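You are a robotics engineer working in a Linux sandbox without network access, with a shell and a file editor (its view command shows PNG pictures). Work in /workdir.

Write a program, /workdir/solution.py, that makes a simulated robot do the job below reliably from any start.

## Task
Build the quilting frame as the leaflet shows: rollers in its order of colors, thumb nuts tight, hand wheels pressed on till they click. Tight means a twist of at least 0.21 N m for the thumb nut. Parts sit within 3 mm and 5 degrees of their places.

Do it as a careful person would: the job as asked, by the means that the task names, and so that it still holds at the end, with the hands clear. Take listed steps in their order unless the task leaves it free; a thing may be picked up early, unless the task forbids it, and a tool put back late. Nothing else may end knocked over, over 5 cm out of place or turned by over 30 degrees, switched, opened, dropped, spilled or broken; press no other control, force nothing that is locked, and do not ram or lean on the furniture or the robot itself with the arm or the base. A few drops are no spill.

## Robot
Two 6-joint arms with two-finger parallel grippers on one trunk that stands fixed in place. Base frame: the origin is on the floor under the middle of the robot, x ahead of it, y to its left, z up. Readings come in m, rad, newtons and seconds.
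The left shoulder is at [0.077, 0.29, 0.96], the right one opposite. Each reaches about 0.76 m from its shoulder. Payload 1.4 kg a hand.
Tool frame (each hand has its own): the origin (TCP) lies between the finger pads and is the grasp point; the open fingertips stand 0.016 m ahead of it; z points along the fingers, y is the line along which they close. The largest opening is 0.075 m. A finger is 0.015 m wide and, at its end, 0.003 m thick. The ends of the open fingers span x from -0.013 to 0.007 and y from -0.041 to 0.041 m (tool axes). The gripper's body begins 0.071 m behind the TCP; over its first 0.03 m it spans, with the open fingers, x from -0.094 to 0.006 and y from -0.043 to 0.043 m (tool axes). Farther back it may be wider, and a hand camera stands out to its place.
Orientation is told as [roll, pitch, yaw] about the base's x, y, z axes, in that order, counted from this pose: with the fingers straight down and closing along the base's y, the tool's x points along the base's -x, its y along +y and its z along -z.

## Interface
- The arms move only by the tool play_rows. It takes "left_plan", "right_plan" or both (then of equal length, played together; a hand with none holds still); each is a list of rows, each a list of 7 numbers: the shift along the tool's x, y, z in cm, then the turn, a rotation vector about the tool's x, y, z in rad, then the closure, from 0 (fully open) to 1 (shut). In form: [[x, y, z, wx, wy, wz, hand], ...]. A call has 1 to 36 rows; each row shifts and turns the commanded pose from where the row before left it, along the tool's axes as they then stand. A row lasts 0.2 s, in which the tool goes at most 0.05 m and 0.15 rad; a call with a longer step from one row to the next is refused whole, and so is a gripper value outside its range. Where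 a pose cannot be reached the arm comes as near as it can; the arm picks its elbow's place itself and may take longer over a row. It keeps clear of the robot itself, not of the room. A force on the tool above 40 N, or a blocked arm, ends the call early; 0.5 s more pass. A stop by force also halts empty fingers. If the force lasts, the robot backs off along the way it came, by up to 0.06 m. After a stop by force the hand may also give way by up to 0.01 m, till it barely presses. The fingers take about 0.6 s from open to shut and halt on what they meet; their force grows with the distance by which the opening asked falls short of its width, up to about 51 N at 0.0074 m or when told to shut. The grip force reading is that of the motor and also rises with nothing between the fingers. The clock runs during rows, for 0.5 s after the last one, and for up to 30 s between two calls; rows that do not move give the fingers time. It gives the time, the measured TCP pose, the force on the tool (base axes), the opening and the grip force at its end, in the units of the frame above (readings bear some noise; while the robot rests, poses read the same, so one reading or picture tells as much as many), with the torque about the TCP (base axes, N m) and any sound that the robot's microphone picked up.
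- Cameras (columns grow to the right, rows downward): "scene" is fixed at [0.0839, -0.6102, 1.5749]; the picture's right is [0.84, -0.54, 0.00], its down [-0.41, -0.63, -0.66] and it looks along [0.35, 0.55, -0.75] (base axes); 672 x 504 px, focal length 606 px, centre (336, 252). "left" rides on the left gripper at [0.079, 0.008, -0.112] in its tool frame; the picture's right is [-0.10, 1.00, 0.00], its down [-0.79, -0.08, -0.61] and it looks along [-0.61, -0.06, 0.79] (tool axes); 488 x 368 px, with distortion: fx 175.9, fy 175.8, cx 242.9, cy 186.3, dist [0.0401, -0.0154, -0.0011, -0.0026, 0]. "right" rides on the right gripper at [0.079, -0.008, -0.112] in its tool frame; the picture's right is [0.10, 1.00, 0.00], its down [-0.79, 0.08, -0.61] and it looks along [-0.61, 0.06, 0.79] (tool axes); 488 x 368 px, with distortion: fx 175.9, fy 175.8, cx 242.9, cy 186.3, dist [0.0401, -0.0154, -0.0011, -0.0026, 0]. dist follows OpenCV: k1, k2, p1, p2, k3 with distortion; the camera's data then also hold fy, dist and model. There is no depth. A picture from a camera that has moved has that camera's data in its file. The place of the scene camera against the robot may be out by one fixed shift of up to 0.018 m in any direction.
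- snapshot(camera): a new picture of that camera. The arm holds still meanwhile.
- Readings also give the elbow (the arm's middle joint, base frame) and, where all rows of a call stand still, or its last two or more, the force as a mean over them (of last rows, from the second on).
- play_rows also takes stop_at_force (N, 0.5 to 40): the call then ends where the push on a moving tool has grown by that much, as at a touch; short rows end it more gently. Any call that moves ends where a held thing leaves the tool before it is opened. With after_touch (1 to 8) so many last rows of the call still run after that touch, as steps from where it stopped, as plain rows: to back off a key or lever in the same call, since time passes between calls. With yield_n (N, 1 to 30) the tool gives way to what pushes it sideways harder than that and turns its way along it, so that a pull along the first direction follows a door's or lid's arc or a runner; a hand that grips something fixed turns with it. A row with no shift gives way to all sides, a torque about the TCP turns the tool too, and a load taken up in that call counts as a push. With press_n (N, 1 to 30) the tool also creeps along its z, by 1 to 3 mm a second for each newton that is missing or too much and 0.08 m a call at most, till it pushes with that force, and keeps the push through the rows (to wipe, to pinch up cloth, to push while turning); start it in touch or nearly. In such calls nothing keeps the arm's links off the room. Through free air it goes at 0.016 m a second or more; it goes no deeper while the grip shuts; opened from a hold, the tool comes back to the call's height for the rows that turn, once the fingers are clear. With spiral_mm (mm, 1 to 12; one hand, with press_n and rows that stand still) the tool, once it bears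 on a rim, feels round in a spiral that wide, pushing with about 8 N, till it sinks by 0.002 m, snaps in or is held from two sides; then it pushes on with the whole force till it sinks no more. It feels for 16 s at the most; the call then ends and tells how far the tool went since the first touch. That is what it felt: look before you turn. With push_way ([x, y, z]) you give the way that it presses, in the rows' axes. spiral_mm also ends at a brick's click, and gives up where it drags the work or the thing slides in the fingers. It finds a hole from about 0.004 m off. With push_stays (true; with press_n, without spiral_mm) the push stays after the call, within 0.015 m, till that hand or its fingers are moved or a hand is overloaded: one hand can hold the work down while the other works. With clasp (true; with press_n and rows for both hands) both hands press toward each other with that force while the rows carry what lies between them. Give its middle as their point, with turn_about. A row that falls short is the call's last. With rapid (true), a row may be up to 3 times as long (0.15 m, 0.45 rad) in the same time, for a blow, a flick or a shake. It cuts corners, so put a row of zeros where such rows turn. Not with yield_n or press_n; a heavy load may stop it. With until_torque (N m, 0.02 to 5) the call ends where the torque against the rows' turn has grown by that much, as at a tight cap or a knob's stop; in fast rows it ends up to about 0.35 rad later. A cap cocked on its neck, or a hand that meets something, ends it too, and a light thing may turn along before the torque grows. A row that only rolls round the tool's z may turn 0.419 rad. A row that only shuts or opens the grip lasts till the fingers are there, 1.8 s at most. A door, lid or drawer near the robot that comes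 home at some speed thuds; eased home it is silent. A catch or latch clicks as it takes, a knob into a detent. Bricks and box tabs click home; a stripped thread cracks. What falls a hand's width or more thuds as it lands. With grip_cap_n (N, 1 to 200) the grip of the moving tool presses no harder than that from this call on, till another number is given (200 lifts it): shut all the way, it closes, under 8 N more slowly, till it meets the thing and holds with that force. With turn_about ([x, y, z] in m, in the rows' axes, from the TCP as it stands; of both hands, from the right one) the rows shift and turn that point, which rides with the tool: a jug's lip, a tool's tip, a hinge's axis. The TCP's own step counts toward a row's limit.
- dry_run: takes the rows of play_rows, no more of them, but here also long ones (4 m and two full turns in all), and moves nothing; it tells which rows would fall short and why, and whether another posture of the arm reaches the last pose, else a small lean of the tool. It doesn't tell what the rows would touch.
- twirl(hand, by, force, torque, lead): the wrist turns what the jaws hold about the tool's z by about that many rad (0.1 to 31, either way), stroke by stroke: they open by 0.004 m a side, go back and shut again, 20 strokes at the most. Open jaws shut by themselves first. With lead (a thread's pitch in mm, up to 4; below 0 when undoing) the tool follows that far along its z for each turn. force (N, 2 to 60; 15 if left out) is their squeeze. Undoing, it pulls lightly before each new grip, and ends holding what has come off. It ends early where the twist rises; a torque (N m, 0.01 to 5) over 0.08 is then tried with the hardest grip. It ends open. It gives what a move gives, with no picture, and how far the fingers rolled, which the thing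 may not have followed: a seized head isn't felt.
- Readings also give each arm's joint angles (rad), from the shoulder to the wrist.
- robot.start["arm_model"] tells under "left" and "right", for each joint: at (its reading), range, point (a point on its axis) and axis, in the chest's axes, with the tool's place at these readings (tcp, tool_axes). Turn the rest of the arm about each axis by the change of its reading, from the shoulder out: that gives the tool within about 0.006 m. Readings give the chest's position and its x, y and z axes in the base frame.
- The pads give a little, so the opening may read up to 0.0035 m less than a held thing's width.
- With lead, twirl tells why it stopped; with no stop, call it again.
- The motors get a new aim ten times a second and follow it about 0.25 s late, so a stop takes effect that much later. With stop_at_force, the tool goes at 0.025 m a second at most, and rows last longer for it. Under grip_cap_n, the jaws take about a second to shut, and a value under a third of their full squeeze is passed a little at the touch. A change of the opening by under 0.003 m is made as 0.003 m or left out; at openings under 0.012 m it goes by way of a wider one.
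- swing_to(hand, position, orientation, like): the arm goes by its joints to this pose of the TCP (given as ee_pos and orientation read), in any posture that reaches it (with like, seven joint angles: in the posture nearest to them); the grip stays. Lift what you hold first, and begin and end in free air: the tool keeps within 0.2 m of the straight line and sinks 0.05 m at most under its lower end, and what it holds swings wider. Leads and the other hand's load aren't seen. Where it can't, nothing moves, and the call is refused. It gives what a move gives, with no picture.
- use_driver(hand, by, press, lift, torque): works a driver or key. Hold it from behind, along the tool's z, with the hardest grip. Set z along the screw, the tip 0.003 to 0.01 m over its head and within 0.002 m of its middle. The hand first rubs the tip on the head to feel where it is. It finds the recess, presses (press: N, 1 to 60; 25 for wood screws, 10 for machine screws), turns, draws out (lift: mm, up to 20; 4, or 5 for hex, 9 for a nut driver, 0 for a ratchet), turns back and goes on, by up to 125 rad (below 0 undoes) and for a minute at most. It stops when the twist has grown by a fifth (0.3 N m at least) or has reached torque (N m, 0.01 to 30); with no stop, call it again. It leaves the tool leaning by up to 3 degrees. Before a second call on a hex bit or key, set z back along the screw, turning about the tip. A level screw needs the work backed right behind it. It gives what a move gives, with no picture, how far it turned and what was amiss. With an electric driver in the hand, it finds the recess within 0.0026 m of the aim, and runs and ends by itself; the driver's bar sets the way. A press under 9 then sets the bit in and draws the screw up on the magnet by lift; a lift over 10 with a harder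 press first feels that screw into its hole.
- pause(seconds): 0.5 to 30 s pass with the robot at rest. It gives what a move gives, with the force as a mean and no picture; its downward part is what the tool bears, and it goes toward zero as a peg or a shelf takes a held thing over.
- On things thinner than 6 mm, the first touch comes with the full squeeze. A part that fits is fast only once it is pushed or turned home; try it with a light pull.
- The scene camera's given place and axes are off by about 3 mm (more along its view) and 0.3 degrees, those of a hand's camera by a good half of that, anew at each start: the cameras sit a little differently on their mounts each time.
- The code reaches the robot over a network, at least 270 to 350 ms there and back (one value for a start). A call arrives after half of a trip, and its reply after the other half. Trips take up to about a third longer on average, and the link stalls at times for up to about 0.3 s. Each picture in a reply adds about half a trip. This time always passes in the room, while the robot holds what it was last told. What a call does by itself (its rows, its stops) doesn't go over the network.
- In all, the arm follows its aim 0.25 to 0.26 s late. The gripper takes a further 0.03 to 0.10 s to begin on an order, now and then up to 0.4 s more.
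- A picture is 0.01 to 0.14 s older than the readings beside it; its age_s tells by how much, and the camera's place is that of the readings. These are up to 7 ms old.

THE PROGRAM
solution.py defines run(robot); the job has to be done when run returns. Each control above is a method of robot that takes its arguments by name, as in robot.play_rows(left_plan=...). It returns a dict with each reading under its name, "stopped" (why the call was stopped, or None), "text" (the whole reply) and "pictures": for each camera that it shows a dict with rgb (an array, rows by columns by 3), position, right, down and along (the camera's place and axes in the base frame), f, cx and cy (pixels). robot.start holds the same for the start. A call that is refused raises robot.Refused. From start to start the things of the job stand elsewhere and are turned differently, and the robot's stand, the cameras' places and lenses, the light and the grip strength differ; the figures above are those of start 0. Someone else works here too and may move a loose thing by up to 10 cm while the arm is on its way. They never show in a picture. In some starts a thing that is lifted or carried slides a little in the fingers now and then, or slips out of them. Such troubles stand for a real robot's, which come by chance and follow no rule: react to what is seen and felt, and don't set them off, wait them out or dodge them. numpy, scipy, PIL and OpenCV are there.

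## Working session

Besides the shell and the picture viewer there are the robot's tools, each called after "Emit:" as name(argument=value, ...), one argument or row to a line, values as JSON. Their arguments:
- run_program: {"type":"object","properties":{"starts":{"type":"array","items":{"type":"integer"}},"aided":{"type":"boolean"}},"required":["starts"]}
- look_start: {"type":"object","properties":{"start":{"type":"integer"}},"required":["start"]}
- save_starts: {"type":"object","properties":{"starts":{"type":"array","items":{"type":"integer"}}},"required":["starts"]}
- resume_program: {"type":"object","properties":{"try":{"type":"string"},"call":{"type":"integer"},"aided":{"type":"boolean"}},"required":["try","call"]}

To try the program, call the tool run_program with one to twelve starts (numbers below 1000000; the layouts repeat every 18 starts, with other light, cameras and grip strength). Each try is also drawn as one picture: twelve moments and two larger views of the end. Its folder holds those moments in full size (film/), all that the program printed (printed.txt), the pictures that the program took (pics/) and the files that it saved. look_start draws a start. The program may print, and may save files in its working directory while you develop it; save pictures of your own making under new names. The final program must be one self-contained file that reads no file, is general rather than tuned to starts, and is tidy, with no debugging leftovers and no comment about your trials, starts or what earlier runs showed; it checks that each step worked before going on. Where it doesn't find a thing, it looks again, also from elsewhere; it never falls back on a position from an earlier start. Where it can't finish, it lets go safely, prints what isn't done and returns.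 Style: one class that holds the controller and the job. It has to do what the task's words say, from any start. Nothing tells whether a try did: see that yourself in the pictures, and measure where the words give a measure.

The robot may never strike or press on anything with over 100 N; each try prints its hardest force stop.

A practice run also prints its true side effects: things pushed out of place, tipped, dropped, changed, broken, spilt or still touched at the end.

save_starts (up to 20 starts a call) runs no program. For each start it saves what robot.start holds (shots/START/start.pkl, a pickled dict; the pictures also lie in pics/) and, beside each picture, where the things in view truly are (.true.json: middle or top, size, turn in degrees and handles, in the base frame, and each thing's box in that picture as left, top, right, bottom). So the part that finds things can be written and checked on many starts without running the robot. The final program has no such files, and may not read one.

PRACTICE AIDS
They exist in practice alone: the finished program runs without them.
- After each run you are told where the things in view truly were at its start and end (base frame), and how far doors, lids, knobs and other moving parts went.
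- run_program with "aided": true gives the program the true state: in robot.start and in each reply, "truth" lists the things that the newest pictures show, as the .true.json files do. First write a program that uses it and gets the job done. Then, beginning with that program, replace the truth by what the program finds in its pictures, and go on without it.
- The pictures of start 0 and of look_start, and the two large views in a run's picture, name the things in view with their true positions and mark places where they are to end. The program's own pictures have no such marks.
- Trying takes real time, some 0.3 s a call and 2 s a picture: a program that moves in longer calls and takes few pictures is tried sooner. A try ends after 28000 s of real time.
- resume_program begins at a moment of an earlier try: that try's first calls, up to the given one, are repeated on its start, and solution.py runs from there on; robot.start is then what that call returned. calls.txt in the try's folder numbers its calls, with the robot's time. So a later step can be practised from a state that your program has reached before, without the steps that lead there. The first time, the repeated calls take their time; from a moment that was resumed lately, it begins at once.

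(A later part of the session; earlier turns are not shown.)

```bash
cd /workdir; cat src/j_fit.py
```

```text
    # ------------------------------------------------------------ fitting parts

    def fetch(self, fitting):
        """Takes the handiest part for the fitting, by way of the table if no grasp serves both there and here."""
        for _ in range(6):
            base, things = self.pose(self.base), self.loose(fitting.kind)
            things = [thing for thing in things if thing.parent is self.base] or things
            goal, rise = base @ fitting.goal, base[:3, :3] @ fitting.rise
            if not things:
                raise Trouble(f"no {fitting.kind} is to be found")
            plans = [self.plan_carry(t.kind, self.pose(t), goal, rise, self.obstacles([t]), self.arms.values())
                     for t in things]
            plan, thing = max(zip(plans, things), key=lambda pair: pair[0].merit)
            if plan.merit < 0.3:
                stop = max((self.plan_stopover(t, goal, rise) for t in things), key=lambda stop: stop.merit)
                if stop.merit > (plan.merit + 0.1 if plan.merit > 0.15 else 0.1):
                    self.take(stop.thing, stop.plan)
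                    self.set_down(stop.plan.arm, stop.drop @ stop.plan.goal, stop.rest @ stop.plan.goal)
                    continue
            if plan.merit > 0.15:
                self.take(thing, plan)
                return plan
            if not any(self.drag(t) for t in things):
                break
        raise Trouble(f"the {fitting.kind} lies where no hand can take it")

    def seat_near(self, thing, within):
        """The open fitting, if any, whose part would sit within this distance of the thing, and that part's pose."""
        reach = 0.8 * SIZES[thing.kind] * (thing.kind not in ROUND)
        probes = [(-reach, 0, 0), (reach, 0, 0), (0, 0, 0.015 * (thing.kind not in COLORS))]
        actual = apply(inv(self.pose(self.base)) @ self.pose(thing), probes)
        for fitting in itertools.chain(*self.stages):
            for rest in fitting.rest @ TWINS[fitting.kind]:
                if fitting.kind == thing.kind and not fitting.thing and norm(apply(rest, probes) - actual).max() < within:
                    return fitting, rest
        return None

    def out_of_seat(self, thing, fitting, pose):
        """How far the farther end of a part stands back from this pose on its way in."""
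        ends = np.outer((-1, 1), (SIZES[thing.kind] * 0.8 * (SIZES[thing.kind] > 0.05), 0, 0))
        actual = inv(self.pose(self.base)) @ self.pose(thing)
        return np.max((apply(actual, ends) - apply(pose, ends)) @ fitting.way)

    def check_frame(self, view):
        """Makes sure that the picture shows the frame where it is believed to be."""
        for sigma in (spread(8, 3), None):
            parts = [part for part in self.frame_parts() if not part.lost]
            if sum((part.match - 0.3) * part.shown for part in parts) > -6:
                return
            if sigma is not None:
                self.loosen(self.base, sigma * RESTING)
                self.study(view)
        self.base.lost = True
        raise Trouble("the frame is no longer in its place")

    def feel_in(self, arm, way):
        """Lets the held part feel its way onto a stud or a journal whose tip it bears on."""
        push = self.reading(arm)[:3, :3].T @ -way
        self.note(self.robot.play_rows(**{arm.name + "_plan": [[0] * 6 + [1]] * 3}, press_n=4, spiral_mm=6,
                                       push_way=push.tolist()))
        arm.command, arm.trips, arm.bias = self.reading(arm), 0, np.zeros(6)
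        self.look_at_held(arm)

    def follows(self, thing, fitting, pose):
        """Whether the held part has come as far as this pose on its way in, and not gone by beside it."""
        offset = gap(inv(self.pose(self.base)) @ self.pose(thing), pose)[:3]
        beside = thing.kind in ROUND and norm(np.cross(offset, fitting.way)) > 0.005
        return not beside and self.out_of_seat(thing, fitting, pose) < (0.003 if thing.kind == "wheel" else 0.0055)

    def insert(self, arm, fitting, twin):
        """Lines the held part up and leads it along its steps; where it catches, feels for the way in or aims aside.

        The camera judges the distance along the pads worst, so the aim is varied along them first.
        """
        thing, miss = arm.held, np.eye(4)

        def target(pose):
            return self.tool_for(arm, self.pose(self.base) @ miss @ pose @ twin)

        self.travel(arm, target(fitting.approach[0]))
        for along, across in MISSES if thing.kind == "washer" else MISSES[:5]:
            self.check_frame(self.look_at_held(arm, 1.5, far=True))
            ahead = unit(np.cross(fitting.way, (inv(self.pose(self.base)) @ self.pose(arm.tool))[:3, Y]))
            miss = shift(*(along * ahead + across * np.cross(fitting.way, ahead)) * (2.4 if thing.kind in ROUND else 1.2) * MM)
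            way = self.pose(self.base)[:3, :3] @ fitting.way
            arm.way_out = way * (fitting.entry + 0.035)
            for pose in fitting.approach[1:]:
                self.steer(arm, target(pose), learning=0.4)
            self.look_at_held(arm, 0.3)
            self.steer(arm, target(fitting.steps[0]), learning=0.4)
            for _ in range(4):
                self.steer(arm, target(fitting.steps[1]), learning=0.4)
                if norm(np.cross(gap(self.pose(arm.tool), target(fitting.steps[1]))[:3], way)) < 0.6 * MM:
                    break
            for i, pose in enumerate(fitting.steps[2:], 2):
                self.steer(arm, target(pose))
                if i in (4, len(fitting.steps) - 1):
                    self.look_at_held(arm, 0.5)
                if not self.follows(thing, fitting, pose @ twin):
                    break
            else:
                return
            print(f"The {thing.kind} catches on its way in.")
            if thing.kind in ("nut", "wheel"):
                self.feel_in(arm, way)
                if self.follows(thing, fitting, fitting.steps[-1] @ twin):
                    return
            self.glide(arm, target(fitting.approach[0]), pace=0.008)
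        raise Trouble(f"the {thing.kind} does not go in")

    def close_up(self, fitting):
        """Pushes the cheek under a rail's seat inward, and with it the rollers, whose ends would be in the rail's way."""
        cheek = min(self.all_of("cheek"), key=lambda thing: norm(gap(thing.T, fitting.seat)[:3]))
        T = self.pose(cheek)
        plan = self.plan_carry("cheek", T, T, HOVER * UP, self.obstacles([cheek]), self.arms.values(), free=True)
        if plan.merit < 0.2:
            return
        arm, inward = plan.arm, unit(gap(self.pose(self.base), T)[:3] * (1, 1, 0))
        self.park(self.other(arm))
        self.reach_for(cheek, plan)
        self.set_jaws([(arm, 0)])
        push = self.strain(arm, self.pose(arm.tool)[:3, 3], 4.5 * inward)
        self.play([(arm, [arm.angles + push])], pace=0.004, still=2)
        self.relax([arm])
        self.set_jaws([(arm, jaws_for(plan.grasp, GRASP_GAP))])
        self.withdraw([arm])
        self.loosen(self.base, spread(2, 0.7) * RESTING)
        self.check_frame(self.look(arm))

    def put(self, fitting):
        """Fetches a part, puts it in its place and checks that it sits there."""
        if fitting.kind == "rail":
            self.close_up(fitting)
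        plan = self.fetch(fitting)
        arm, thing = plan.arm, plan.arm.held
        with self.trying(arm, self.tool_for(arm, self.pose(self.base) @ fitting.goal @ plan.goal)):
            (self.press_wheel if fitting.kind == "wheel" else self.insert)(arm, fitting, plan.goal)
        self.release(arm, self.base, self.pose(self.base) @ fitting.rest @ plan.goal)
        self.confirm(arm, thing, fitting, fitting.rest @ plan.goal)

    def confirm(self, arm, thing, fitting, rest):
        """Makes sure that the part sits in its place, by a second look from elsewhere if the first leaves doubt."""
        for attempt in range(3):
            self.attach(thing, self.base, spread(1.5, 1.5), self.pose(self.base) @ rest)
            view = self.snap(arm) if arm and not attempt else self.view_of(self.pose(thing)[:3, 3], distance=0.22)
            there = self.painted(self.study(view), thing) + thing.match > 0.8
            self.seated = self.out_of_seat(thing, fitting, rest), thing.match, thing.shown, self.painted(view, thing)  # DEV
            if there and self.out_of_seat(thing, fitting, rest) < 0.003:
                self.attach(thing, self.base, spread(0.6, 0.3) * RESTING, self.pose(self.base) @ rest)
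                thing.seat, thing.left, fitting.thing = fitting.seat, THREAD, thing
                return
        thing.lost = not there
        raise Trouble(f"the {thing.kind} does not sit in its place")

    # ------------------------------------------------------------ thumb nuts

    def plan_strokes(self, seat, bodies=None):
        """The arm and grasp that turn a nut best, and the angles at which a stroke begins and ends."""
        plans = []
        for arm in self.arms.values():
            merits = self.rate(arm, "nut", seat, LOW_HOVER * UP, TURNING_GAP, bodies)
            for merit, grasp in zip(merits, GRASPS["nut"]):
                length, first = longest_run(merit > 0.55)
                plans.append(Bag(arm=arm, grasp=grasp, merit=min(length / 18, 1) * (1 - 2 * grasp.cost),
                                 begin=(first + length - 1) * 10 * DEG, end=first * 10 * DEG))
        return max(plans, key=lambda plan: plan.merit)

    def swing(self, nut, plan, first, last, drag=(0, 0, 0), **options):
        """Turns the hand about the nut from one angle to another, and meanwhile shifts it by the drag."""
        count = int(abs(last - first) / 0.13) + 1
        axis = self.pose(self.base) @ shift(*nut.T[:3, 3])
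        tools = between(axis, shift(*drag) @ axis, count) @ turn(Z, np.linspace(first, last, count + 1)[1:]) @ plan.grasp.pose
        self.play([(plan.arm, self.angles_for(plan.arm, tools) + plan.arm.bias)], still=1, **options)

    def stroke(self, nut, plan, drag):
        """Grips the nut, turns it as far as the hand or the nut will go and lets go; gives the angle and if it stalled."""
        arm = plan.arm
        self.set_jaws([(arm, 0)])
        if not self.grips(arm):
            raise Trouble("the fingers miss a nut")
        held = inv(self.pose(arm.tool)) @ self.pose(nut)
        ahead = nut.left - (plan.begin - plan.end) / (2 * np.pi) * PITCH
        self.swing(nut, plan, plan.begin, plan.end, drag - MM * UP, pace=0.04 if ahead > 0.4 * PITCH else 0.01,
                   until_torque=1.7 * TIGHT)
        stalled = "torque" in self.halt
        moved = gap(self.pose(arm.tool) @ held, self.pose(nut))  # DEV
        turned = (0.5 - heading(inv(self.pose(nut)) @ self.pose(arm.tool) @ held)) % (2 * np.pi) - 0.5
        nut.left -= turned / (2 * np.pi) * PITCH
        nut.T[2, 3] = nut.seat[2, 3] + max(nut.left, 0)
        self.loosen(self.base, spread(2, 0.7) * RESTING)
        self.say("  stroke turned %.2f left %.2f" % (turned, nut.left * 1e3), stalled, self.reply[arm.name + "_wrist_torque"], "drag", drag * 1e3, "moved", moved[:3] * 1e3)  # DEV
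        self.set_jaws([(arm, jaws_for(plan.grasp, TURNING_GAP))])
        return turned, stalled

    def tighten(self, nut):
        """Runs the nut down its thread till it twice withstands well over the twist that is asked.

        The loose frame creeps under the strokes, so each is aimed afresh and draws it back toward where it stood.
        """
        plan = self.plan_strokes(self.pose(self.base) @ nut.seat, self.obstacles([nut]))
        if plan.begin - plan.end < 35 * DEG:
            raise Trouble("no hand has room to turn a nut")
        plan.start = turn(Z, plan.begin - heading(nut.T))
        arm, stalls, nut.left = plan.arm, 0, max(nut.left, 0)
        self.park(self.other(arm))
        self.reach_for(nut, plan, LOW_HOVER)
        anchor, pull = self.pose(nut)[:3, 3], np.zeros(3)
        while nut.left > -THREAD:
            crept = (self.pose(nut)[:3, 3] - anchor) * (1, 1, 0)
            pull = np.clip(pull - 0.25 * crept, -0.003, 0.003)
            turned, stalled = self.stroke(nut, plan, np.clip(pull - 0.5 * crept, -0.005, 0.005))
            stalls = stalls + 1 if stalled and turned < 0.7 else int(stalled)
            if stalls == 2:
                break
            self.swing(nut, plan, plan.begin - turned, plan.begin)
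            self.check_frame(self.look(arm))
            start = self.pose(nut) @ plan.start @ plan.grasp.pose
            self.steer(arm, start)
            if norm(gap(self.pose(arm.tool), start)[:3]) > 0.007:
                self.withdraw([arm])
                self.reach_for(nut, plan, LOW_HOVER)
        self.withdraw([arm])
        self.check_frame(self.look(arm))
        if stalls < 2 or nut.left > 2 * PITCH:
            raise Trouble("a nut does not go down its thread")

    # ------------------------------------------------------------ hand wheels

    def plan_backing(self, arm, base, fitting, bodies):
        """The best merit and pose on the frame for shut fingers that press on its left side, across from a wheel."""
        face = shift(fitting.seat[0, 3], STUD_Y + 0.01, CHEEK_TOP + RAIL_HEIGHT / 2) @ turn(X, -90 * DEG)
        poses = (face @ TWINS["wheel"] @ BACKING.pose[:, None]).reshape(-1, 4, 4)
        merit = self.judge(arm, base @ shift(0, 0.008, 0) @ poses, base[:3, :3] @ RIGHT * -0.03, 0, bodies)
        return merit.max(), poses[merit.argmax()]

    def back_frame(self, arm, fitting):
        """Sets the hand against the frame as a backing, if it gets there; gives its pose on the frame."""
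        base = self.pose(self.base)
        merit, pose = self.plan_backing(arm, base, fitting, self.obstacles())
        if merit < 0.15:
            return None
        self.travel(arm, base @ shift(0, 0.03, 0) @ pose, 0)
        arm.way_out = base[:3, :3] @ RIGHT * -0.03
        for out in (0.012, 0.003):
            self.check_frame(self.look(arm))
            self.steer(arm, self.pose(self.base) @ shift(0, out, 0) @ pose)
        return pose

    def press_wheel(self, arm, fitting, twin):
        """Presses the held wheel on, harder and harder, while the other hand pushes back as hard.

        The arms give way, so about two thirds of the force asked arrives. The two last pushes are brisk, since the
        robot would end a slow one at 40 N.
        """
        helper, wheel = self.other(arm), arm.held
        self.travel(arm, self.tool_for(arm, self.pose(self.base) @ fitting.approach[0] @ twin))
        backing = self.back_frame(helper, fitting)
        self.insert(arm, fitting, twin)
        self.heard = ""
        for force in (8, 15, 21, 27, 32, 36, 40, 44, 48, 52, 68, 84):
            base = self.pose(self.base)
            push = -force * base[:3, :3] @ fitting.way
            goal = self.tool_for(arm, base @ fitting.seat @ twin)
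            courses = [(arm, [self.angles_for(arm, goal) + self.strain(arm, self.pose(wheel)[:3, 3], push)])]
            if backing is not None:
                tip = apply(self.pose(helper.tool), (0, 0, FINGERTIP))
                courses.append((helper, [self.angles_for(helper, base @ backing) + self.strain(helper, tip, -push)]))
            self.play(courses, pace=0.003 if force < 60 else 0.045, still=2)
            self.say("press", force, "out %.1f" % (1e3 * self.out_of_seat(wheel, fitting, fitting.seat @ twin)), self.reply["right_ft_force"], self.reply["left_ft_force"], (gap(self.pose(arm.tool), goal) * U).round(1), backing is not None and (gap(self.pose(helper.tool), base @ backing) * U).round(1))  # DEV
            clicked = "snap" in self.heard or "click" in self.heard
            if clicked or norm(gap(self.pose(arm.tool), goal)[:3]) > 0.012 + 0.0002 * force:
                break
        self.relax([arm, helper])
        self.loosen(self.base, spread(2, 0.7) * RESTING)
        self.withdraw([helper])
        self.look_at_held(arm)
        if not clicked:
            raise Trouble("the wheel does not click")

    # ------------------------------------------------------------ the whole job

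    def lose(self, arm):
        """Takes note that what the hand held has fallen."""
        self.attach(arm.held, None, SLACK)
        arm.held.lost, arm.held = True, None

    def free_hands(self):
        """Gets both hands out of the work and empty; what they still hold goes back on the table."""
        for arm in self.arms.values():
            if arm.held and not self.grips(arm):
                self.lose(arm)
            if not arm.held and arm.closure == 1:
                self.relax([arm])
                self.set_jaws([(arm, arm.opening + 2 * RELEASE_GAP)])
            self.withdraw([arm])
        for arm in self.arms.values():
            if arm.held:
                self.park(self.other(arm))
                self.put_aside(arm)

    def put_aside(self, arm):
        """Lays what the hand holds on the table nearby, upright if the grasp allows."""
        thing = arm.held
        drops, rests, tolls = self.free_places(thing, DROPS.get(thing.kind, []))
        tolls = tolls + 0.3 * norm((rests - self.pose(thing))[:, :3, 3]) + 0.4 * (rests[:, 2, 2] < 0.9)
        drops, rests = ((poses[:, None] @ TWINS[thing.kind]).reshape(-1, 4, 4) for poses in (drops, rests))
        tools, tolls = self.tool_for(arm, drops), np.repeat(tolls, len(TWINS[thing.kind]))
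        likely = np.argsort(tolls - self.judge(arm, tools, HOVER * UP))[:600]
        merit = np.min([self.judge(arm, tools[likely], HOVER * UP, jaws_for(arm.grasp, spare), self.obstacles())
                        for spare in (0, RELEASE_GAP)], 0)
        best = likely[np.argmax(merit - tolls[likely] - (merit < 0.15))]
        if merit.max() < 0.1 or tolls[best] > 5:
            raise Trouble(f"there is no place to put the {thing.kind} down")
        self.set_down(arm, drops[best], rests[best])
        self.look_closely(thing)

    def find_fallen(self, thing, views, area):
        """Looks for a part in any way that it may lie on the table or the frame, or on its way into a seat."""
        kind, base = thing.kind, self.pose(self.base)
        rests = [(rest, area) for rest in RESTS[kind]]
        hints = [base @ pose for fitting in itertools.chain(*self.stages) if fitting.kind == kind and not fitting.thing
                 for pose in (fitting.rest, *fitting.steps[4::2])]
        if kind != "base" and not self.base.lost:
            rests += [(shift(0, 0, height) @ rest, (base, (0.125, 0.135))) for height in FLOORS[1:] for rest in LIES[kind]]
        self.find([thing], views, rests, hints, RESTING if kind == "base" else 1, spare=2)

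    def find_holders(self, views):
        """Fits the strip and the cradle afresh, and looks for them if the pictures do not show them near their places."""
        for holder in self.all_of("strip", "cradle"):
            trial = self.try_place(holder, holder.T, views)
            if holder.lost or trial.shown > 60 and trial.match < 0.25:
                holder.lost = True
                self.find([holder], views, [(RESTS[holder.kind][0], None)])
            elif trial.match > 0.45:
                self.attach(holder, None, spread(1.5, 0.7) * RESTING, trial.T)

    def look_closely(self, thing):
        """Checks a part from two sides and close by; only so does a nut or a wheel show which way up it lies."""
        kind, found = thing.kind, self.pose(thing)
        points = apply(found, SKINS[kind])
        views = [self.view_of(points.mean(0), yaw, 0.22) for yaw in (-0.7, 0.7)]
        thing.lost = True
        views = [self.study(view) for view in views + [self.snap()]]
        trials = [self.try_place(thing, found, views, RESTING if kind == "base" else 1)]
        if kind in ROUND:
            trials[0].match -= 0.1
            floors = {min(FLOORS, key=lambda height: abs(TABLE + height - points[:, 2].min()))}
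            if kind == "washer" and max(floors) < CHEEK_TOP:
                floors |= {0, PLATE_TOP, RIB_TOP}
            for floor, rest in itertools.product(floors, LIES[kind]):
                for T in turn(Z, np.arange(0, 360, 30 if abs(rest[2, 2]) < 0.9 else 360) * DEG) @ rest:
                    middle = np.mean(points - apply(T, SKINS[kind]), 0)
                    trials.append(self.try_place(thing, shift(*middle[:2], TABLE + floor) @ T, views))
        best = max(trials, key=lambda trial: trial.match)
        self.say("CLOSELY", kind, best.T[:3, 3], best.T[2, :3], "%.2f first %.2f shown %.0f" % (best.match, trials[0].match, best.shown))  # DEV
        if best.match > 0.35:
            self.attach(thing, None, 0.3 * ROUGH[kind] * RESTING, best.T)
            thing.lost = False
        return views

    def find_again(self, thing):
        """Looks for a lost thing, first round the place where it was last and then all over the table."""
        views, last = [], self.pose(thing)[:3, 3]
        for area in (last[2] > TABLE - 0.01 and (shift(*last), 0.16 + SIZES[thing.kind]), None, None):
            if area:
                fresh = [self.view_of(np.r_[last[:2], TABLE], yaw) for yaw in (-0.5, 0.5)]
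                for arm in self.arms.values():
                    self.park(arm)
                fresh.append(self.snap())
            else:
                fresh = self.sweep(self.rng.uniform(-0.5, 0.5, 6))
            views += [self.study(view) for view in fresh]
            self.find_holders(views)
            for attempt in range(3):
                if attempt < 2:
                    self.find_fallen(thing, views, area)
                else:
                    self.search_for(thing.kind, views)
                if not thing.lost:
                    views += self.look_closely(thing)
                    if not thing.lost:
                        return

    def take_stock(self, thing):
        """Notes if a part that was found again lies on the frame, or has even dropped into its seat."""
        local = inv(self.pose(self.base)) @ self.pose(thing)
        if np.abs(local[:2, 3]).max() < 0.14 and local[2, 3] > BOARD_TOP / 2:
            self.attach(thing, self.base, spread(1, 1))
        seat = self.seat_near(thing, 0.003)
        if seat and thing.kind != "wheel":
            self.confirm(None, thing, *seat)

    def recover(self):
        self.free_hands()
        for thing in self.things:
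            if thing.lost and thing.kind in PARTS:
                self.find_again(thing)
                if not thing.lost and thing is not self.base:
                    self.take_stock(thing)

    def persist(self, action, *arguments, tries=7):
        """Does a step; after a mishap it puts things in order and tries again."""
        for attempt in range(tries):
            try:
                if attempt:
                    self.recover()
                return action(*arguments)
            except Trouble as trouble:
                print(f"Mishap: {trouble}.")
                if attempt == tries - 1:
                    raise

    def arrange(self, stage):
        """Slides the frame to where the stage is easy; the last stage is done at its first place if may be."""
        for thing in self.loose(stage[-1].kind):
            if self.handiness(thing, self.pose(thing)) < 0.3:
                self.drag(thing)
        self.slide_frame(self.best_stand(stage, self.home if stage is self.stages[-1] else self.pose(self.base)))

    def install(self, fitting):
        if fitting.thing is None:
            self.put(fitting)
        if fitting.kind == "nut":
            self.tighten(fitting.thing)
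        fitting.done = True

    def clear_hands(self):
        self.free_hands()
        for arm in self.arms.values():
            self.park(arm)

    def assemble(self):
        if not self.stages:
            self.survey()
        for stage in self.stages:
            if stage is not self.stages[0] and not any(fitting.done for fitting in stage):
                self.persist(self.arrange, stage)
            for fitting in stage:
                if not fitting.done:
                    self.persist(self.install, fitting)

    def build(self):
        """Does the job, leaves the hands clear whatever comes of it, and tells what is not done."""
        for part in (self.assemble, self.clear_hands):
            try:
                if part == self.assemble or self.table:
                    part()
            except (Trouble, self.robot.Refused) as trouble:
                print(f"Giving up: {trouble}.")
        missing = [fitting.kind for stage in self.stages for fitting in stage if not fitting.done]
        if self.stages and not missing:
            print("The quilting frame is built.")
        else:
            print(f"Not done: {', '.join(missing) or 'all of the frame'}.")
```

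```bash
cd /workdir; cat src/d_reach.py; cat src/h_handling.py
```

```text
# ---------------------------------------------------------------- grasps and free space

def grasps(width, height, ahead, places=(0,), flips=(0,), tilts=(0, 55), within=np.eye(4), widest=STROKE, sink=0, back=0):
    """Tool poses in a thing's frame: the fingers cross its middle plane at the height and reach ahead beyond that.

    They open no wider than widest, hold the thing nearer to their back edge by back, and go down by sink at the
    last, onto what the thing lies on.
    """
    return [(within @ pointing((x, 0, height(tilt)), flip, tilt) @ shift(-back, 0, ahead - FINGERTIP),
             width, widest, sink, 0.25 * min(tilt ** 2, 1) + 4 * abs(x) + 200 * sink)
            for x, flip, tilt in itertools.product(places, flips, np.arange(tilts[0], tilts[1] + 1, 5) * DEG)]


def low_grasps(width, floor, ahead, **more):
    """Grasps whose lowest corner stays at the floor height."""
    return grasps(width, lambda tilt: floor + ahead * np.cos(tilt) + 0.007 * abs(np.sin(tilt)), ahead, **more)


def grasp_table(rows):
    fields = [("pose", float, (4, 4))] + [(name, float) for name in ("width", "widest", "sink", "cost")]
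    return np.array(rows, fields).view(np.recarray)


def make_grasps():
    """For each part its usual grasps, and those with the further ones that take it when it has fallen over."""
    either = dict(flips=(0, np.pi))
    usual = {
        "cheek": grasps(0.02, lambda tilt: 0.036, 0.012, places=(-0.03, 0, 0.03)),
        "rail": low_grasps(0.02, 0.003, 0.006, places=(-0.04, -0.02, 0, 0.02, 0.04), tilts=(0, 45)),
        "washer": [row for tilt in range(0, 56, 5) for row in
                   grasps(0.022, lambda _: 0.001, 0.0045, tilts=(tilt, tilt), back=0.003 * np.sin(tilt * DEG))],
        "nut": low_grasps(0.0266, 0.0035, 0.006),
        "wheel": low_grasps(0.0306, 0.003, 0.005, tilts=(-30, 55)),
    }
    for tilt in (0, 10, 20, 30, 40, 50, 55):
        corner = shift(max(0.007 * np.cos(tilt * DEG) - MM / np.tan(max(tilt, 1) * DEG), 0), 0, 0)
        usual["washer"] += low_grasps(0.022, 0.002, 0, tilts=(tilt, tilt), within=corner, sink=0.004)
    for color in COLORS:
        usual[color] = grasps(0.025, lambda tilt: 0, 0.006, places=(-0.04, -0.02, 0, 0.02, 0.04), tilts=(0, 45), **either)
    further = {
        "cheek": low_grasps(CHEEK_HEIGHT, 0.003, 0.006, places=both(0.029), tilts=(0, 45), **either,
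                            within=inv(LIES["cheek"][1]) @ shift(0, -CHEEK_HEIGHT / 2, 0)),
        "rail": low_grasps(RAIL_HEIGHT, 0.0115, 0.004, places=(-0.03, 0, 0.03), tilts=(0, 25), **either,
                           within=inv(LIES["rail"][1]) @ shift(0, -RAIL_HEIGHT / 2, 0)),
    }
    for x in both(0.029):
        tooth = shift(x, 0, 0) @ turn(Z, 90 * DEG)
        further["cheek"] += low_grasps(0.0448, 0.0445, 0.004, tilts=(-50, 80), within=tooth, widest=0.0535)
    for kind, width in (("nut", 0.0266), ("wheel", 0.0306)):
        further[kind] = [row for within in (np.eye(4), inv(LIES[kind][-1]))
                         for row in low_grasps(width, 0.003, 0.005, tilts=(-90, 90), within=within)]
    return ({kind: grasp_table(rows) for kind, rows in usual.items()},
            {kind: grasp_table(rows + further.get(kind, [])) for kind, rows in usual.items()})


def jaws_for(grasp, spare):
    return np.minimum(grasp.width + 2 * spare, grasp.widest)


FINGERTIP = 0.016
GRASPS, ALL_GRASPS = make_grasps()
BACKING = grasp_table(grasps(0, lambda tilt: 0, 0, tilts=(-30, 45)))
TWINS = {"cheek": turn(Z, np.array([0, np.pi])), "rail": turn(Z, np.array([0, np.pi])),
         **dict.fromkeys(ROUND, turn(Z, np.arange(0, 360, 10) * DEG)),
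         **dict.fromkeys(COLORS, turn(X, np.arange(-50, 51, 10) * DEG))}
# How a fallen part may be laid down besides upright: its roll as it is let go, and the roll at which it comes to rest.
DROPS = {"cheek": [(90, 90)], "rail": [(45, 0), (90, 90)], **dict.fromkeys(("nut", "wheel"), [(20, 0), (90, 90), (105, 90)])}


def padded(solids, step, margin):
    """Surface points, each with the distance that it likes to keep from other things."""
    points = skin(solids, step)
    return np.c_[points, np.full(len(points), margin)]


FINGER_SKINS = {side: np.vstack([padded(solids[:1], 0.005, 0.005), padded(solids[1:], 0.011, 0.009)])
                for side, solids in FINGERS.items()}
HAND_SKIN = np.vstack([padded(PALM, 0.013, 0.012), padded(LENS, 0.008, 0.01)])
TIP_CORNERS = np.array(list(itertools.product((-0.006, 0.007), both(0.003), [FINGERTIP])))
HAND_CORNERS = np.vstack([PALM[0].corners, LENS[0].corners])
LIMB_SKINS = {i: padded(solids, 0.035, 0.025) for i, solids in LIMBS.items()}
HOOKS = np.array([pointing((0, 0, 0), 0, tilt * DEG) @ turn(Z, roll * DEG) @ shift(0, 0, -FINGERTIP)
                  for tilt in range(0, 71, 5) for roll in (-90, 0, 90)])
HOOKS[:, :3, 3] -= [tips[tips[:, 2] < tips[:, 2].min() + MM].mean(0) for tips in apply(HOOKS, TIP_CORNERS)]
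ELBOW_ROOM = np.array([0.2, 0.2, 0.35, 0.15, 0.2, 0.15])


def clearance(points, bodies, most=0.04):
    """The distance of each point from the table's plane and the nearest body; never overrated."""
    distance = np.minimum(points[:, 2] - TABLE, most)
    low = np.flatnonzero(points[:, 2] < TABLE + 0.15)
    for T, solids in bodies:
        corners = apply(T, np.vstack([solid.corners for solid in solids]))
        first, last = corners.min(0) - most, corners.max(0) + most
        near = low if last[2] < TABLE + 0.15 else np.arange(len(points))
        for k in (Y, X, Z):
            near = near[np.abs(points[near, k] - (first[k] + last[k]) / 2) < (last[k] - first[k]) / 2]
        local = apply(inv(T), points[near])
        for solid in solids:
            close = norm(local - solid.centre) < solid.radius + most
            depth = (local[close] @ solid.planes[:, :3].T + solid.planes[:, 3]).max(1)
            distance[near[close]] = np.minimum(distance[near[close]], depth)
    return distance


def room(root, angles, opening, bodies, load=np.zeros((0, 4)), extra=0):
    """For each posture, the least distance of arm and load from the bodies, as a share of the distance liked."""
    frames = links(root, angles)
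    parts = [(frames[-1], np.vstack([HAND_SKIN, load]))] + [(frames[i], points) for i, points in LIMB_SKINS.items()]
    for side, points in FINGER_SKINS.items():
        parts.append((frames[-1].copy(), points))
        parts[-1][0][:, :3, 3] += side / 2 * np.reshape(opening, (-1, 1)) * frames[-1][:, :3, Y]
    points = np.concatenate([apply(T, part[:, :3]) for T, part in parts], 1)
    liked = np.concatenate([part[:, 3] for _, part in parts]) + extra
    return (clearance(points.reshape(-1, 3), bodies).reshape(len(angles), -1) / liked).min(1)


def limits(arm):
    """The readings between which both the joints themselves and their readings stay in range."""
    return JOINT_LOW - np.minimum(arm.joints.T, 0), JOINT_HIGH - np.maximum(arm.joints.T, 0)


def comfort(arm, angles):
    """How far the postures keep from the joints' limits, as a share of what is liked."""
    low, high = limits(arm)
    return (np.minimum(angles - low, high - angles) / ELBOW_ROOM).min(-1)


def levers(root, angles, point, force, torque=0):
    """The torque that each joint gives for a force at a point and a torque, for one posture or many."""
    return np.stack([np.sum((np.cross(point - F[..., :3, 3], force) + torque) * F[..., :3, k], -1)
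                     for F, k in zip(links(root, angles), JOINT_AXES)], -1)


def longest_run(good):
    """The length and first index of the longest run of true values round a circle."""
    lengths = [np.argmin(np.r_[np.roll(good, -i), False]) for i in range(len(good))]
    return max(lengths), int(np.argmax(lengths))


HOVER, LOW_HOVER = 0.07, 0.035
GRASP_GAP, RELEASE_GAP, TURNING_GAP = 0.007, 0.005, 0.016
# The ways past obstacles: the hand's least height, how far it is drawn in, and how far it is led aside.
DETOURS = [(0, 0, 0), (0.15, 0, 0), (0.19, 0, 0), (0.19, 0.05, 0), (0.23, 0.05, 0), (0.23, 0.12, 0), (0.28, 0.16, 0),
           (0.19, 0, 0.07), (0.19, 0, -0.07)]
UP, RIGHT = np.array([0.0, 0, 1]), np.array([0.0, -1, 0])


# ---------------------------------------------------------------- the job

INVENTORY = ({"base": 1}, {"leaflet": 1, "orange": 1, "blue": 1, "cheek": 2, "rail": 2},
             {"cradle": 1, "white": 1, "strip": 1, "wheel": 3, "nut": 4, "washer": 4})
PARTS = ("base", "cheek", *COLORS, "rail", "washer", "nut", "wheel")
HOLDERS = {"washer": ("strip", (0.11, 0.008), [shift(x, 0, RIB_TOP) for x in (-0.081, -0.027, 0.027, 0.081)]),
           "white": ("cradle", (0.03, 0.07), [shift(0, y, CRADLE_AXIS) for y in SLOTS])}
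CHEEK_TOP = BOARD_TOP + CHEEK_HEIGHT
RAIL_TOP = CHEEK_TOP + RAIL_HEIGHT
FLOORS = (0, BOARD_TOP, CHEEK_TOP, RAIL_TOP)
AXLE_HEIGHT = CHEEK_TOP - NOTCH_DEPTH + JOURNAL
STUDS = list(itertools.product((STUD_X, -STUD_X), (STUD_Y, -STUD_Y)))
THREAD, PITCH, TIGHT = 0.006, 0.001, 0.21
BORE = 0.014
MISSES = ((0, 0), (1, 0), (-1, 0), (0, 1), (0, -1), (2, 0), (-2, 0), (1, -1), (-1, 1), (1, 1), (-1, -1))


def fitting(kind, seat, entry, steps, short=0, way=UP):
    """A part's seat on the base and the poses that lead there.

    The part meets the frame at the distance entry along the way, and is let go short of the seat. Each step is that
    distance, a shift to the left (all in mm) and a roll in degrees that lifts the part's left end.
    """
    def pose(out, aside=0, roll=0):
        return nudge(seat, np.r_[(out * way - aside * RIGHT) * MM, roll * DEG, 0, 0])

    first = np.atleast_1d(steps[0])
    return Bag(kind=kind, seat=seat, way=way, goal=pose(short), rest=pose(short * (kind == "nut")),
               entry=entry * MM, rise=(entry - short + 20) * MM * way,
               approach=[pose(first[0] + out, *first[1:]) for out in (15, 7, 3)],
               steps=[pose(*np.atleast_1d(step)) for step in steps], thing=None, done=False)


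def make_stages(colors):
    """The leaflet's steps; those of one stage are done with the frame at one stand.

    A roller dips its left end between the cheeks and slides up to the left one, so that its right end clears too.
    A rail leans outward on its studs to pass the ends of the rollers.
    """
    cheeks = [fitting("cheek", shift(0, y, BOARD_TOP), 87, [92, 89, 86, 83, 79, 70, 50, 30, 12, 4, -1])
              for y in (STUD_Y, -STUD_Y)]
    rollers = [fitting(color, shift(x, 0, AXLE_HEIGHT) @ turn(Z, 90 * DEG), 18,
                       [(26, -3, -3), (22, -3, -3), (18, -3, -3), (14, -3, -3), (14, 3, -3), (10, 3, -2), (5, 0, -1), (1, -1), (-1, -1)])
               for color, x in zip(colors, NOTCHES)]
    rails = [fitting("rail", shift(0, side * STUD_Y, CHEEK_TOP), 32,
                     [37, 34, 31, 28, 24, *((out, 4.5 * side) for out in (14, 7, 2, -1.5)), -1.5]) for side in (1, -1)]
    washers = [fitting("washer", shift(x, y, RAIL_TOP), 18, [23, 20, 17, 14, 11, 8], short=8) for x, y in STUDS]
    nuts = [fitting("nut", shift(x, y, RAIL_TOP + WASHER_HEIGHT), 16, [21, 18, 15, 12, 8, 4], short=6) for x, y in STUDS]
    wheels = [fitting("wheel", shift(x, LONG_END + BORE, AXLE_HEIGHT) @ turn(X, 90 * DEG), 14, [18, 15, 13, 10, 7, 3], way=RIGHT)
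              for x in NOTCHES[::-1]]
    return [cheeks, rollers, rails + washers, nuts[::2], nuts[1::2], wheels]



    # ------------------------------------------------------------ choosing grasps

    def judge(self, arm, tools, rise, opening=0, bodies=None):
        """The merit, up to 1, of tool poses that are reached from the rise.

        Poses like one that has failed count less, and a level push should spare the wrist.
        """
        angles, above = (self.angles_for(arm, poses) for poses in (tools, shift(*rise) @ tools))
        headroom = (apply(tools, HAND_CORNERS)[..., Z].min(-1) - TABLE) / 0.007
        offsets = apply(tools, [(0, 0, 0), HAND])[..., :2] - self.parking(self.other(arm))[:2, 3]
        apart = (norm(offsets) - (0.135, 0.15)).min(-1) / 0.05
        merit = np.min([comfort(arm, angles), comfort(arm, above), headroom, apart], 0).clip(max=1)
        good = merit > 0.15
        if bodies and good.any():
            free = room(arm.root.T, posture(arm.root.T, tools[good]), np.broadcast_to(opening, good.shape)[good], bodies)
            merit[good] = np.minimum(merit[good], free / 0.7)
        for T in arm.flops:
            alike = np.sum(tools[..., :3, :3] * T[:3, :3], (-1, -2)) > 1 + 2 * np.cos(18 * DEG)
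            merit[good & alike & (norm(tools[..., :3, 3] - T[:3, 3]) < 0.02)] *= 0.6
        strain = levers(arm.root.T, angles, tools[..., :3, 3], unit(np.array(rise)) * (1, 1, 0))[..., 3:]
        askew = tools[..., :3, Y] @ unit(np.array(rise))
        return merit - 0.02 * (angles[..., 4] ** 2 + angles[..., 5] ** 2) - 4 * np.abs(strain).max(-1) - 0.2 * askew ** 2

    def rate(self, arm, kind, T, rise=HOVER * UP, spare=GRASP_GAP, bodies=None, tables=GRASPS):
        """The merit of each grasp on each twin of a thing at this pose; under a washer, the fingers must miss its rib."""
        table = tables[kind]
        tools = T @ TWINS[kind] @ table.pose[:, None]
        merit = self.judge(arm, tools, rise, jaws_for(table, spare)[:, None], bodies and bodies + [(T, SHAPES[kind])])
        if bodies and kind == "washer" and T[2, 3] < TABLE + 2 * RIB_TOP:
            merit = np.minimum(merit, self.judge(arm, tools, rise, table.width[:, None], bodies))
        return merit

    def plan_carry(self, kind, start, goal, rise, bodies, arms, free=False, tables=GRASPS):
        """The arm and grasp that best take a thing from one pose to another, where there may be nothing in the way."""
        plans = []
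        for arm in arms:
            taking = self.rate(arm, kind, start, bodies=bodies, tables=tables)
            if taking.max() > 0.15:
                giving = self.rate(arm, kind, goal, rise, RELEASE_GAP, None if free else bodies, tables)
                merit = np.minimum(taking.max(1), giving.max(1))
                i = np.argmax(merit - tables[kind].cost + 0.2 * (taking.max(1) + giving.max(1)) - (merit < 0.15))
                plans.append(Bag(arm=arm, merit=merit[i], grasp=tables[kind][i],
                                 start=TWINS[kind][taking[i].argmax()], goal=TWINS[kind][giving[i].argmax()]))
        return max(plans, key=lambda plan: plan.merit - 100 * plan.grasp.sink, default=Bag(merit=-1))

    def vacancies(self, kind, without=None):
        """The places in the holder of washers or rollers where none is known to lie; a roller fits either way round."""
        family = COLORS if kind in COLORS else (kind,)
        name, _, places = HOLDERS.get("white" if kind in COLORS else kind, (None, None, ()))
        taken = [self.pose(thing)[:3, 3] for k in family for thing in self.loose(k) if thing is not without]
        places = [holder.T @ T @ turn(Z, yaw) for holder in self.all_of(name) if not holder.lost
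                  for T in places for yaw in (0, np.pi)[:1 + (kind in COLORS)]]
        return [T for T in places if all(norm(T[:3, 3] - point) > 0.035 for point in taken)]

    def free_places(self, thing, drops):
        """Pairs of poses, clear of all else, in which the thing could be let go and come to rest, and a toll for each."""
        kind, bodies, places = thing.kind, self.obstacles([thing]), []
        lifted = [(shift(0, 0, 0.03) @ T, solids) for T, solids in bodies]
        for rolls in [(0, 0)] + drops:
            drop, rest = (resting(SHAPES[kind], roll) for roll in rolls)
            yaws = [0] if kind in ROUND and not rolls[0] else np.arange(0, 360, 45) * DEG
            for x, y, yaw in itertools.product((0.045, 0.09, 0.14, 0.2), np.arange(-0.36, 0.37, 0.06), yaws):
                T = self.table.T @ shift(self.table.near + x, y, 0) @ turn(Z, yaw)
                points = apply(T @ rest, SKINS[kind][::3])
                on_table = apply(inv(self.table.T), points)[:, 0].min() > self.table.near + 0.015
                if on_table and clearance(points + 0.03 * UP, lifted).min() > 0.022:
                    places.append((T @ drop, T @ rest, 0.1 * (rolls[0] != rolls[1] or kind in ("washer", *COLORS))))
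        places += [(T, T, 0) for T in self.vacancies(kind, thing)]
        places.append((thing.origin, thing.origin, 0 if self.could_rest(kind, thing.origin, [thing]) else 9))
        return map(np.array, zip(*places))

    def plan_stopover(self, thing, goal, rise):
        """The first move of the best way to the goal over the table: for a new grasp, the other hand or to set it upright.

        The places are first rated as if nothing stood near them, and in full only as they come to look best.
        """
        kind, bodies, start = thing.kind, self.obstacles([thing]), self.pose(thing)
        fallen = kind in DROPS and start[2, 2] < 0.9
        tables = ALL_GRASPS if fallen else GRASPS
        drops, rests, tolls = self.free_places(thing, DROPS[kind] if fallen else [])

        def merits(T, *more, bodies=None):
            return np.array([self.rate(arm, kind, T, *more, bodies=bodies, tables=tables).max(1) - 0.5 * tables[kind].cost
                             for arm in self.arms.values()], np.float32)

        def shared(a, b):
            return np.minimum(a, b).max((-1, -2))

        leaving, arriving = merits(start, bodies=bodies), merits(goal, rise, RELEASE_GAP, bodies=bodies)
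        arriving[:, len(GRASPS[kind]):] = -1
        giving, taking = np.array([merits(T) for T in drops]), np.array([merits(T) for T in rests])
        hops, checked = np.array([shared(row, giving) for row in taking]), set()
        while True:
            first, value, choices = shared(leaving, giving) - tolls, shared(taking, arriving), []
            for _ in range(3):
                onward = 0.8 * np.minimum(hops - tolls, value)
                choices.append(np.where(onward.max(1) > value, onward.argmax(1), np.arange(len(value))))
                value = np.maximum(value, onward.max(1))
            merit = np.minimum(first, value)
            way = [np.argmax(merit + 0.1 * (first + value) - 0.1 * norm((rests - start)[:, :3, 3]) - (merit < 0.1))]
            for choice in choices[::-1]:
                way.append(choice[way[-1]])
            if checked.issuperset(way) or merit[way[0]] < 0.1:
                plan = self.plan_carry(kind, start, drops[way[0]], HOVER * UP, bodies, self.arms.values(), tables=tables)
                return Bag(thing=thing, plan=plan, drop=drops[way[0]], rest=rests[way[0]], merit=min(merit[way[0]], plan.merit))
            for i in set(way) - checked:
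                giving[i], taking[i] = merits(drops[i], HOVER * UP, RELEASE_GAP, bodies=bodies), merits(rests[i], bodies=bodies)
                hops[i], hops[:, i] = shared(taking[i], giving), shared(taking, giving[i])
                checked.add(i)

    # ------------------------------------------------------------ taking and setting down

    @staticmethod
    @contextmanager
    def trying(arm, tool):
        """Notes the tool's pose among the arm's failed ones if a mishap comes of going there."""
        arm.flops.append(tool)
        yield
        arm.flops.pop()

    def sight(self, arm, thing):
        """Makes sure that the thing still lies where the hand is about to take it."""
        before = self.pose(thing)
        self.loosen(thing, spread(2.5, 1.5) * RESTING * (thing.seat is None))
        self.look(arm)
        if thing.shown > 5 and thing.match < 0.3 and thing.seat is None:
            thing.lost = True
            raise Trouble(f"the {thing.kind} is no longer in its place")
        if norm(gap(self.pose(thing), before)[:3]) > 0.008 and thing.seat is None:
            raise Trouble(f"the {thing.kind} has moved")

    def reach_for(self, thing, plan, hover=HOVER):
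        """Brings the open fingers round the thing as planned."""
        arm, way = plan.arm, along_pads(self.pose(thing) @ plan.start @ plan.grasp.pose, UP)

        def target(height):
            return shift(*way * height / way[Z]) @ self.pose(thing) @ plan.start @ plan.grasp.pose

        arm.grasp = plan.grasp
        self.travel(arm, target(hover), jaws_for(plan.grasp, GRASP_GAP))
        self.sight(arm, thing)
        top = apply(self.pose(thing), SKINS[thing.kind])[:, 2].max()
        above = max(top + 0.004 - apply(target(0), FINGER_SKINS[1][:, :3])[:, 2].min(), 0.006)
        arm.way_out = hover * way
        self.glide(arm, target(above + 0.008))
        self.steer(arm, target(above))
        self.sight(arm, thing)
        for height in (0.5 * above, -plan.grasp.sink):
            self.steer(arm, target(height))
        if gap(self.pose(arm.tool), target(0))[Z] > 0.006:
            raise Trouble(f"the fingers do not get down beside the {thing.kind}")

    @staticmethod
    def grips(arm):
        return abs(arm.opening - arm.grasp.width + 0.0015) < 0.003

    def take(self, thing, plan):
        """Grips the thing as planned and lifts it, off the studs or its journal if it is on the frame."""
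        arm = plan.arm
        self.park(self.other(arm))
        with self.trying(arm, self.pose(thing) @ plan.start @ plan.grasp.pose):
            self.reach_for(thing, plan)
            self.set_jaws([(arm, 0)])
            if not self.grips(arm):
                thing.lost = True
                raise Trouble(f"the fingers shut to {arm.opening:.4f} m on the {thing.kind}")
        if thing.parent is None:
            thing.origin = thing.T
        arm.way_out = max(HOVER, (STUD_TOP + 0.02 - thing.T[2, 3]) * (thing.parent is self.base)) * UP
        if thing.kind == "wheel" and self.seat_near(thing, 0.02):
            arm.way_out = self.pose(self.base)[:3, :3] @ RIGHT * 0.04
        held = inv(self.pose(arm.tool)) @ self.pose(thing) @ plan.start
        self.attach(thing, arm.tool, spread((0.8, 0.2, 0.8), 1), self.pose(arm.tool) @ self.squared(held, plan.grasp.pose))
        arm.held, thing.seat = thing, None
        self.withdraw([arm])
        self.look_at_held(arm)

    @staticmethod
    def squared(held, grasp):
        """A thing's pose in the tool's frame once the pads have left it only its offset along them from the grasp."""
        offset = held @ grasp
        return shift(*offset[:3, 3] * (1, 0, 1)) @ turn(Y, np.arctan2(offset[0, 2], offset[2, 2])) @ inv(grasp)

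    def look_at_held(self, arm, slide=1, far=False):
        """Looks at what the hand holds, allowing that it has slid along the pads: a little, or even far if that fits better."""
        thing = arm.held
        if not self.grips(arm):
            raise Trouble(f"the {thing.kind} has slipped from the fingers")
        views = [self.snap(arm)] + ([self.snap()] if far and thing.kind not in ROUND else [])
        most = min(5, 0.25 * SIZES[thing.kind] / MM)
        near, wide = slide * spread((1, 0.05, 1), (0.1, 1.5, 0.1)), spread((most, 0.3, most), (0.3, 6, 0.3))
        (poses, cov), trials = self.remember(), []
        for sigma, order in [(near, views)] + [(wide, views), (wide, views[::-1])] * far:
            self.restore(poses, cov.copy())
            self.loosen(thing, sigma)
            merit = 0
            for view in order:
                self.study(view)
                merit += (thing.match - 0.5) * thing.shown + (sigma is near) * (2 + 0.04 * thing.shown)
            trials.append((merit, self.remember()))
        self.restore(*max(trials, key=lambda trial: trial[0])[1])
        if far: self.say("HELD", thing.kind, [(round(m, 1), (gap(st[0][self.nodes.index(thing) if 0 else [n is thing for n in self.nodes].index(True)], poses[[n is thing for n in self.nodes].index(True)]) * U).round(1)) for m, st in trials])  # DEV
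        return self.study(views[0]) if far else views[0]

    def tool_for(self, arm, T):
        """The tool's pose that brings what it holds to T."""
        return T @ inv(arm.held.T)

    def release(self, arm, parent=None, T=None):
        thing = arm.held
        self.attach(thing, parent, spread(1.5, 1.5) * RESTING, T)
        arm.held, arm.way_out = None, 0.05 * along_pads(self.pose(arm.tool), arm.way_out)
        self.set_jaws([(arm, jaws_for(arm.grasp, RELEASE_GAP))])
        self.withdraw([arm])

    def set_down(self, arm, drop, rest):
        """Lets what the hand holds go on the table in the one pose, and sees it come to rest in the other."""
        thing = arm.held
        self.travel(arm, shift(0, 0, 0.03) @ self.tool_for(arm, drop))
        self.look_at_held(arm, far=True)
        arm.way_out = HOVER * UP
        for height in (0.012, 0.004, -0.001):
            self.steer(arm, shift(0, 0, height) @ self.tool_for(arm, drop))
        self.release(arm, None, shift(*gap(self.pose(thing), drop)[:2], 0) @ rest)
        for holder in self.all_of("strip", "cradle"):
            self.loosen(holder, ROUGH[holder.kind] * RESTING * (norm(gap(holder.T, rest)[:3]) < SIZES[holder.kind]))
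        self.sight(arm, thing)

    # ------------------------------------------------------------ parts that no hand can take

    def handiness(self, thing, T):
        """How well the better hand could take the thing at this pose."""
        bodies, cost = self.obstacles([thing]), ALL_GRASPS[thing.kind].cost
        return max(np.max(self.rate(arm, thing.kind, T, bodies=bodies, tables=ALL_GRASPS).max(1) - 0.5 * cost)
                   for arm in self.arms.values())

    def plan_drag(self, thing):
        """The best way to draw a thing toward an arm, with the shut fingers hooked over its far edge or else on its top."""
        T, bodies, plans = self.pose(thing), self.obstacles([thing]), []
        points = apply(T, SKINS[thing.kind])
        top = np.r_[(points.min(0) + points.max(0))[:2] / 2, points[:, 2].max()]
        lifted = [(shift(0, 0, 0.03) @ B, solids) for B, solids in bodies]
        least = min(0.005, clearance(points + 0.03 * UP, lifted).min() - MM)
        for arm, veer, length in itertools.product(self.arms.values(), (0, -15, 15, -35, 35), (0.02, 0.04, 0.08, 0.13)):
            facing = shift(*top) @ turn(Z, np.arctan2(*(top - arm.foot[:3, 3])[1::-1]) + veer * DEG)
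            move = -length * facing[:3, X]
            path = np.vstack([points + part * move for part in np.linspace(0.1, 1, 9)])
            ahead, aside, _ = apply(inv(self.table.T), [top, top + move]).T
            inside = ahead[1] > self.table.near + 0.04 and abs(aside[1]) < max(0.4, abs(aside[0]))
            if not inside or clearance(path + 0.03 * UP, lifted).min() < least:
                continue
            ahead, aside, _ = apply(inv(facing), points).T
            for beyond in (0.007, 0.002, -0.004):
                tools = facing @ shift(ahead[np.abs(aside) < 0.008].max() + beyond, 0, 0) @ HOOKS
                merit = np.minimum(*(self.judge(arm, shift(*way) @ tools, LOW_HOVER * UP, 0, bodies) for way in (0 * move, move)))
                best = np.argmax(merit.clip(max=0.5) - 0.5 * tools[:, 2, 2])
                if merit[best] > 0.2:
                    gain = min(self.handiness(thing, shift(*move) @ T), 0.8) + 0.1 * merit[best] + 10 * beyond - length
                    plans.append(Bag(arm=arm, tool=shift(*-T[:3, 3]) @ tools[best], way=unit(move), merit=gain,
                                     stroke=0.019 + beyond))
                    break
        return max(plans, key=lambda plan: plan.merit, default=Bag(merit=-1))

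    def pull(self, thing, plan):
        """Draws the thing by one stroke, which is too short for the fingers to slide over it and tip it."""
        def hook(height):
            return shift(*self.pose(thing)[:3, 3] + height * UP) @ plan.tool

        arm = plan.arm
        self.park(self.other(arm))
        self.travel(arm, hook(LOW_HOVER), 0)
        arm.seen_at = arm.angles
        self.loosen(arm.tool, 6 * SLACK)
        self.sight(arm, thing)
        arm.way_out = LOW_HOVER * UP
        self.glide(arm, hook(0.018))
        for height in (0.01, 0.003, -0.002):
            self.steer(arm, hook(height))
        course, touch = between(hook(-0.002), shift(*plan.stroke * plan.way) @ hook(-0.002), 6), self.pose(arm.tool)
        ahead = arm.bias + self.strain(arm, self.pose(thing)[:3, 3], -2 * UP)
        self.play([(arm, self.angles_for(arm, course) + ahead)], pace=0.004, still=2)
        moved = 0.7 * gap(self.pose(arm.tool), touch)[:3] @ plan.way
        self.attach(thing, None, ROUGH[thing.kind] * RESTING, shift(*moved * plan.way) @ self.pose(thing))
        self.relax([arm])
        arm.way_out = LOW_HOVER * UP - 0.005 * plan.way
        self.withdraw([arm])
        self.look(arm)

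    def drag(self, thing):
        """Draws a thing that lies on the bare table to where it is handier, if there is such a place; tells whether it did."""
        for strokes in range(12):
            plan, raised = self.plan_drag(thing), apply(self.pose(thing), SKINS[thing.kind])[:, 2].min() > TABLE + 0.006
            if raised or plan.merit < max(self.handiness(thing, self.pose(thing)), 0.1) + 0.2:
                break
            self.pull(thing, plan)
        return strokes > 0
```

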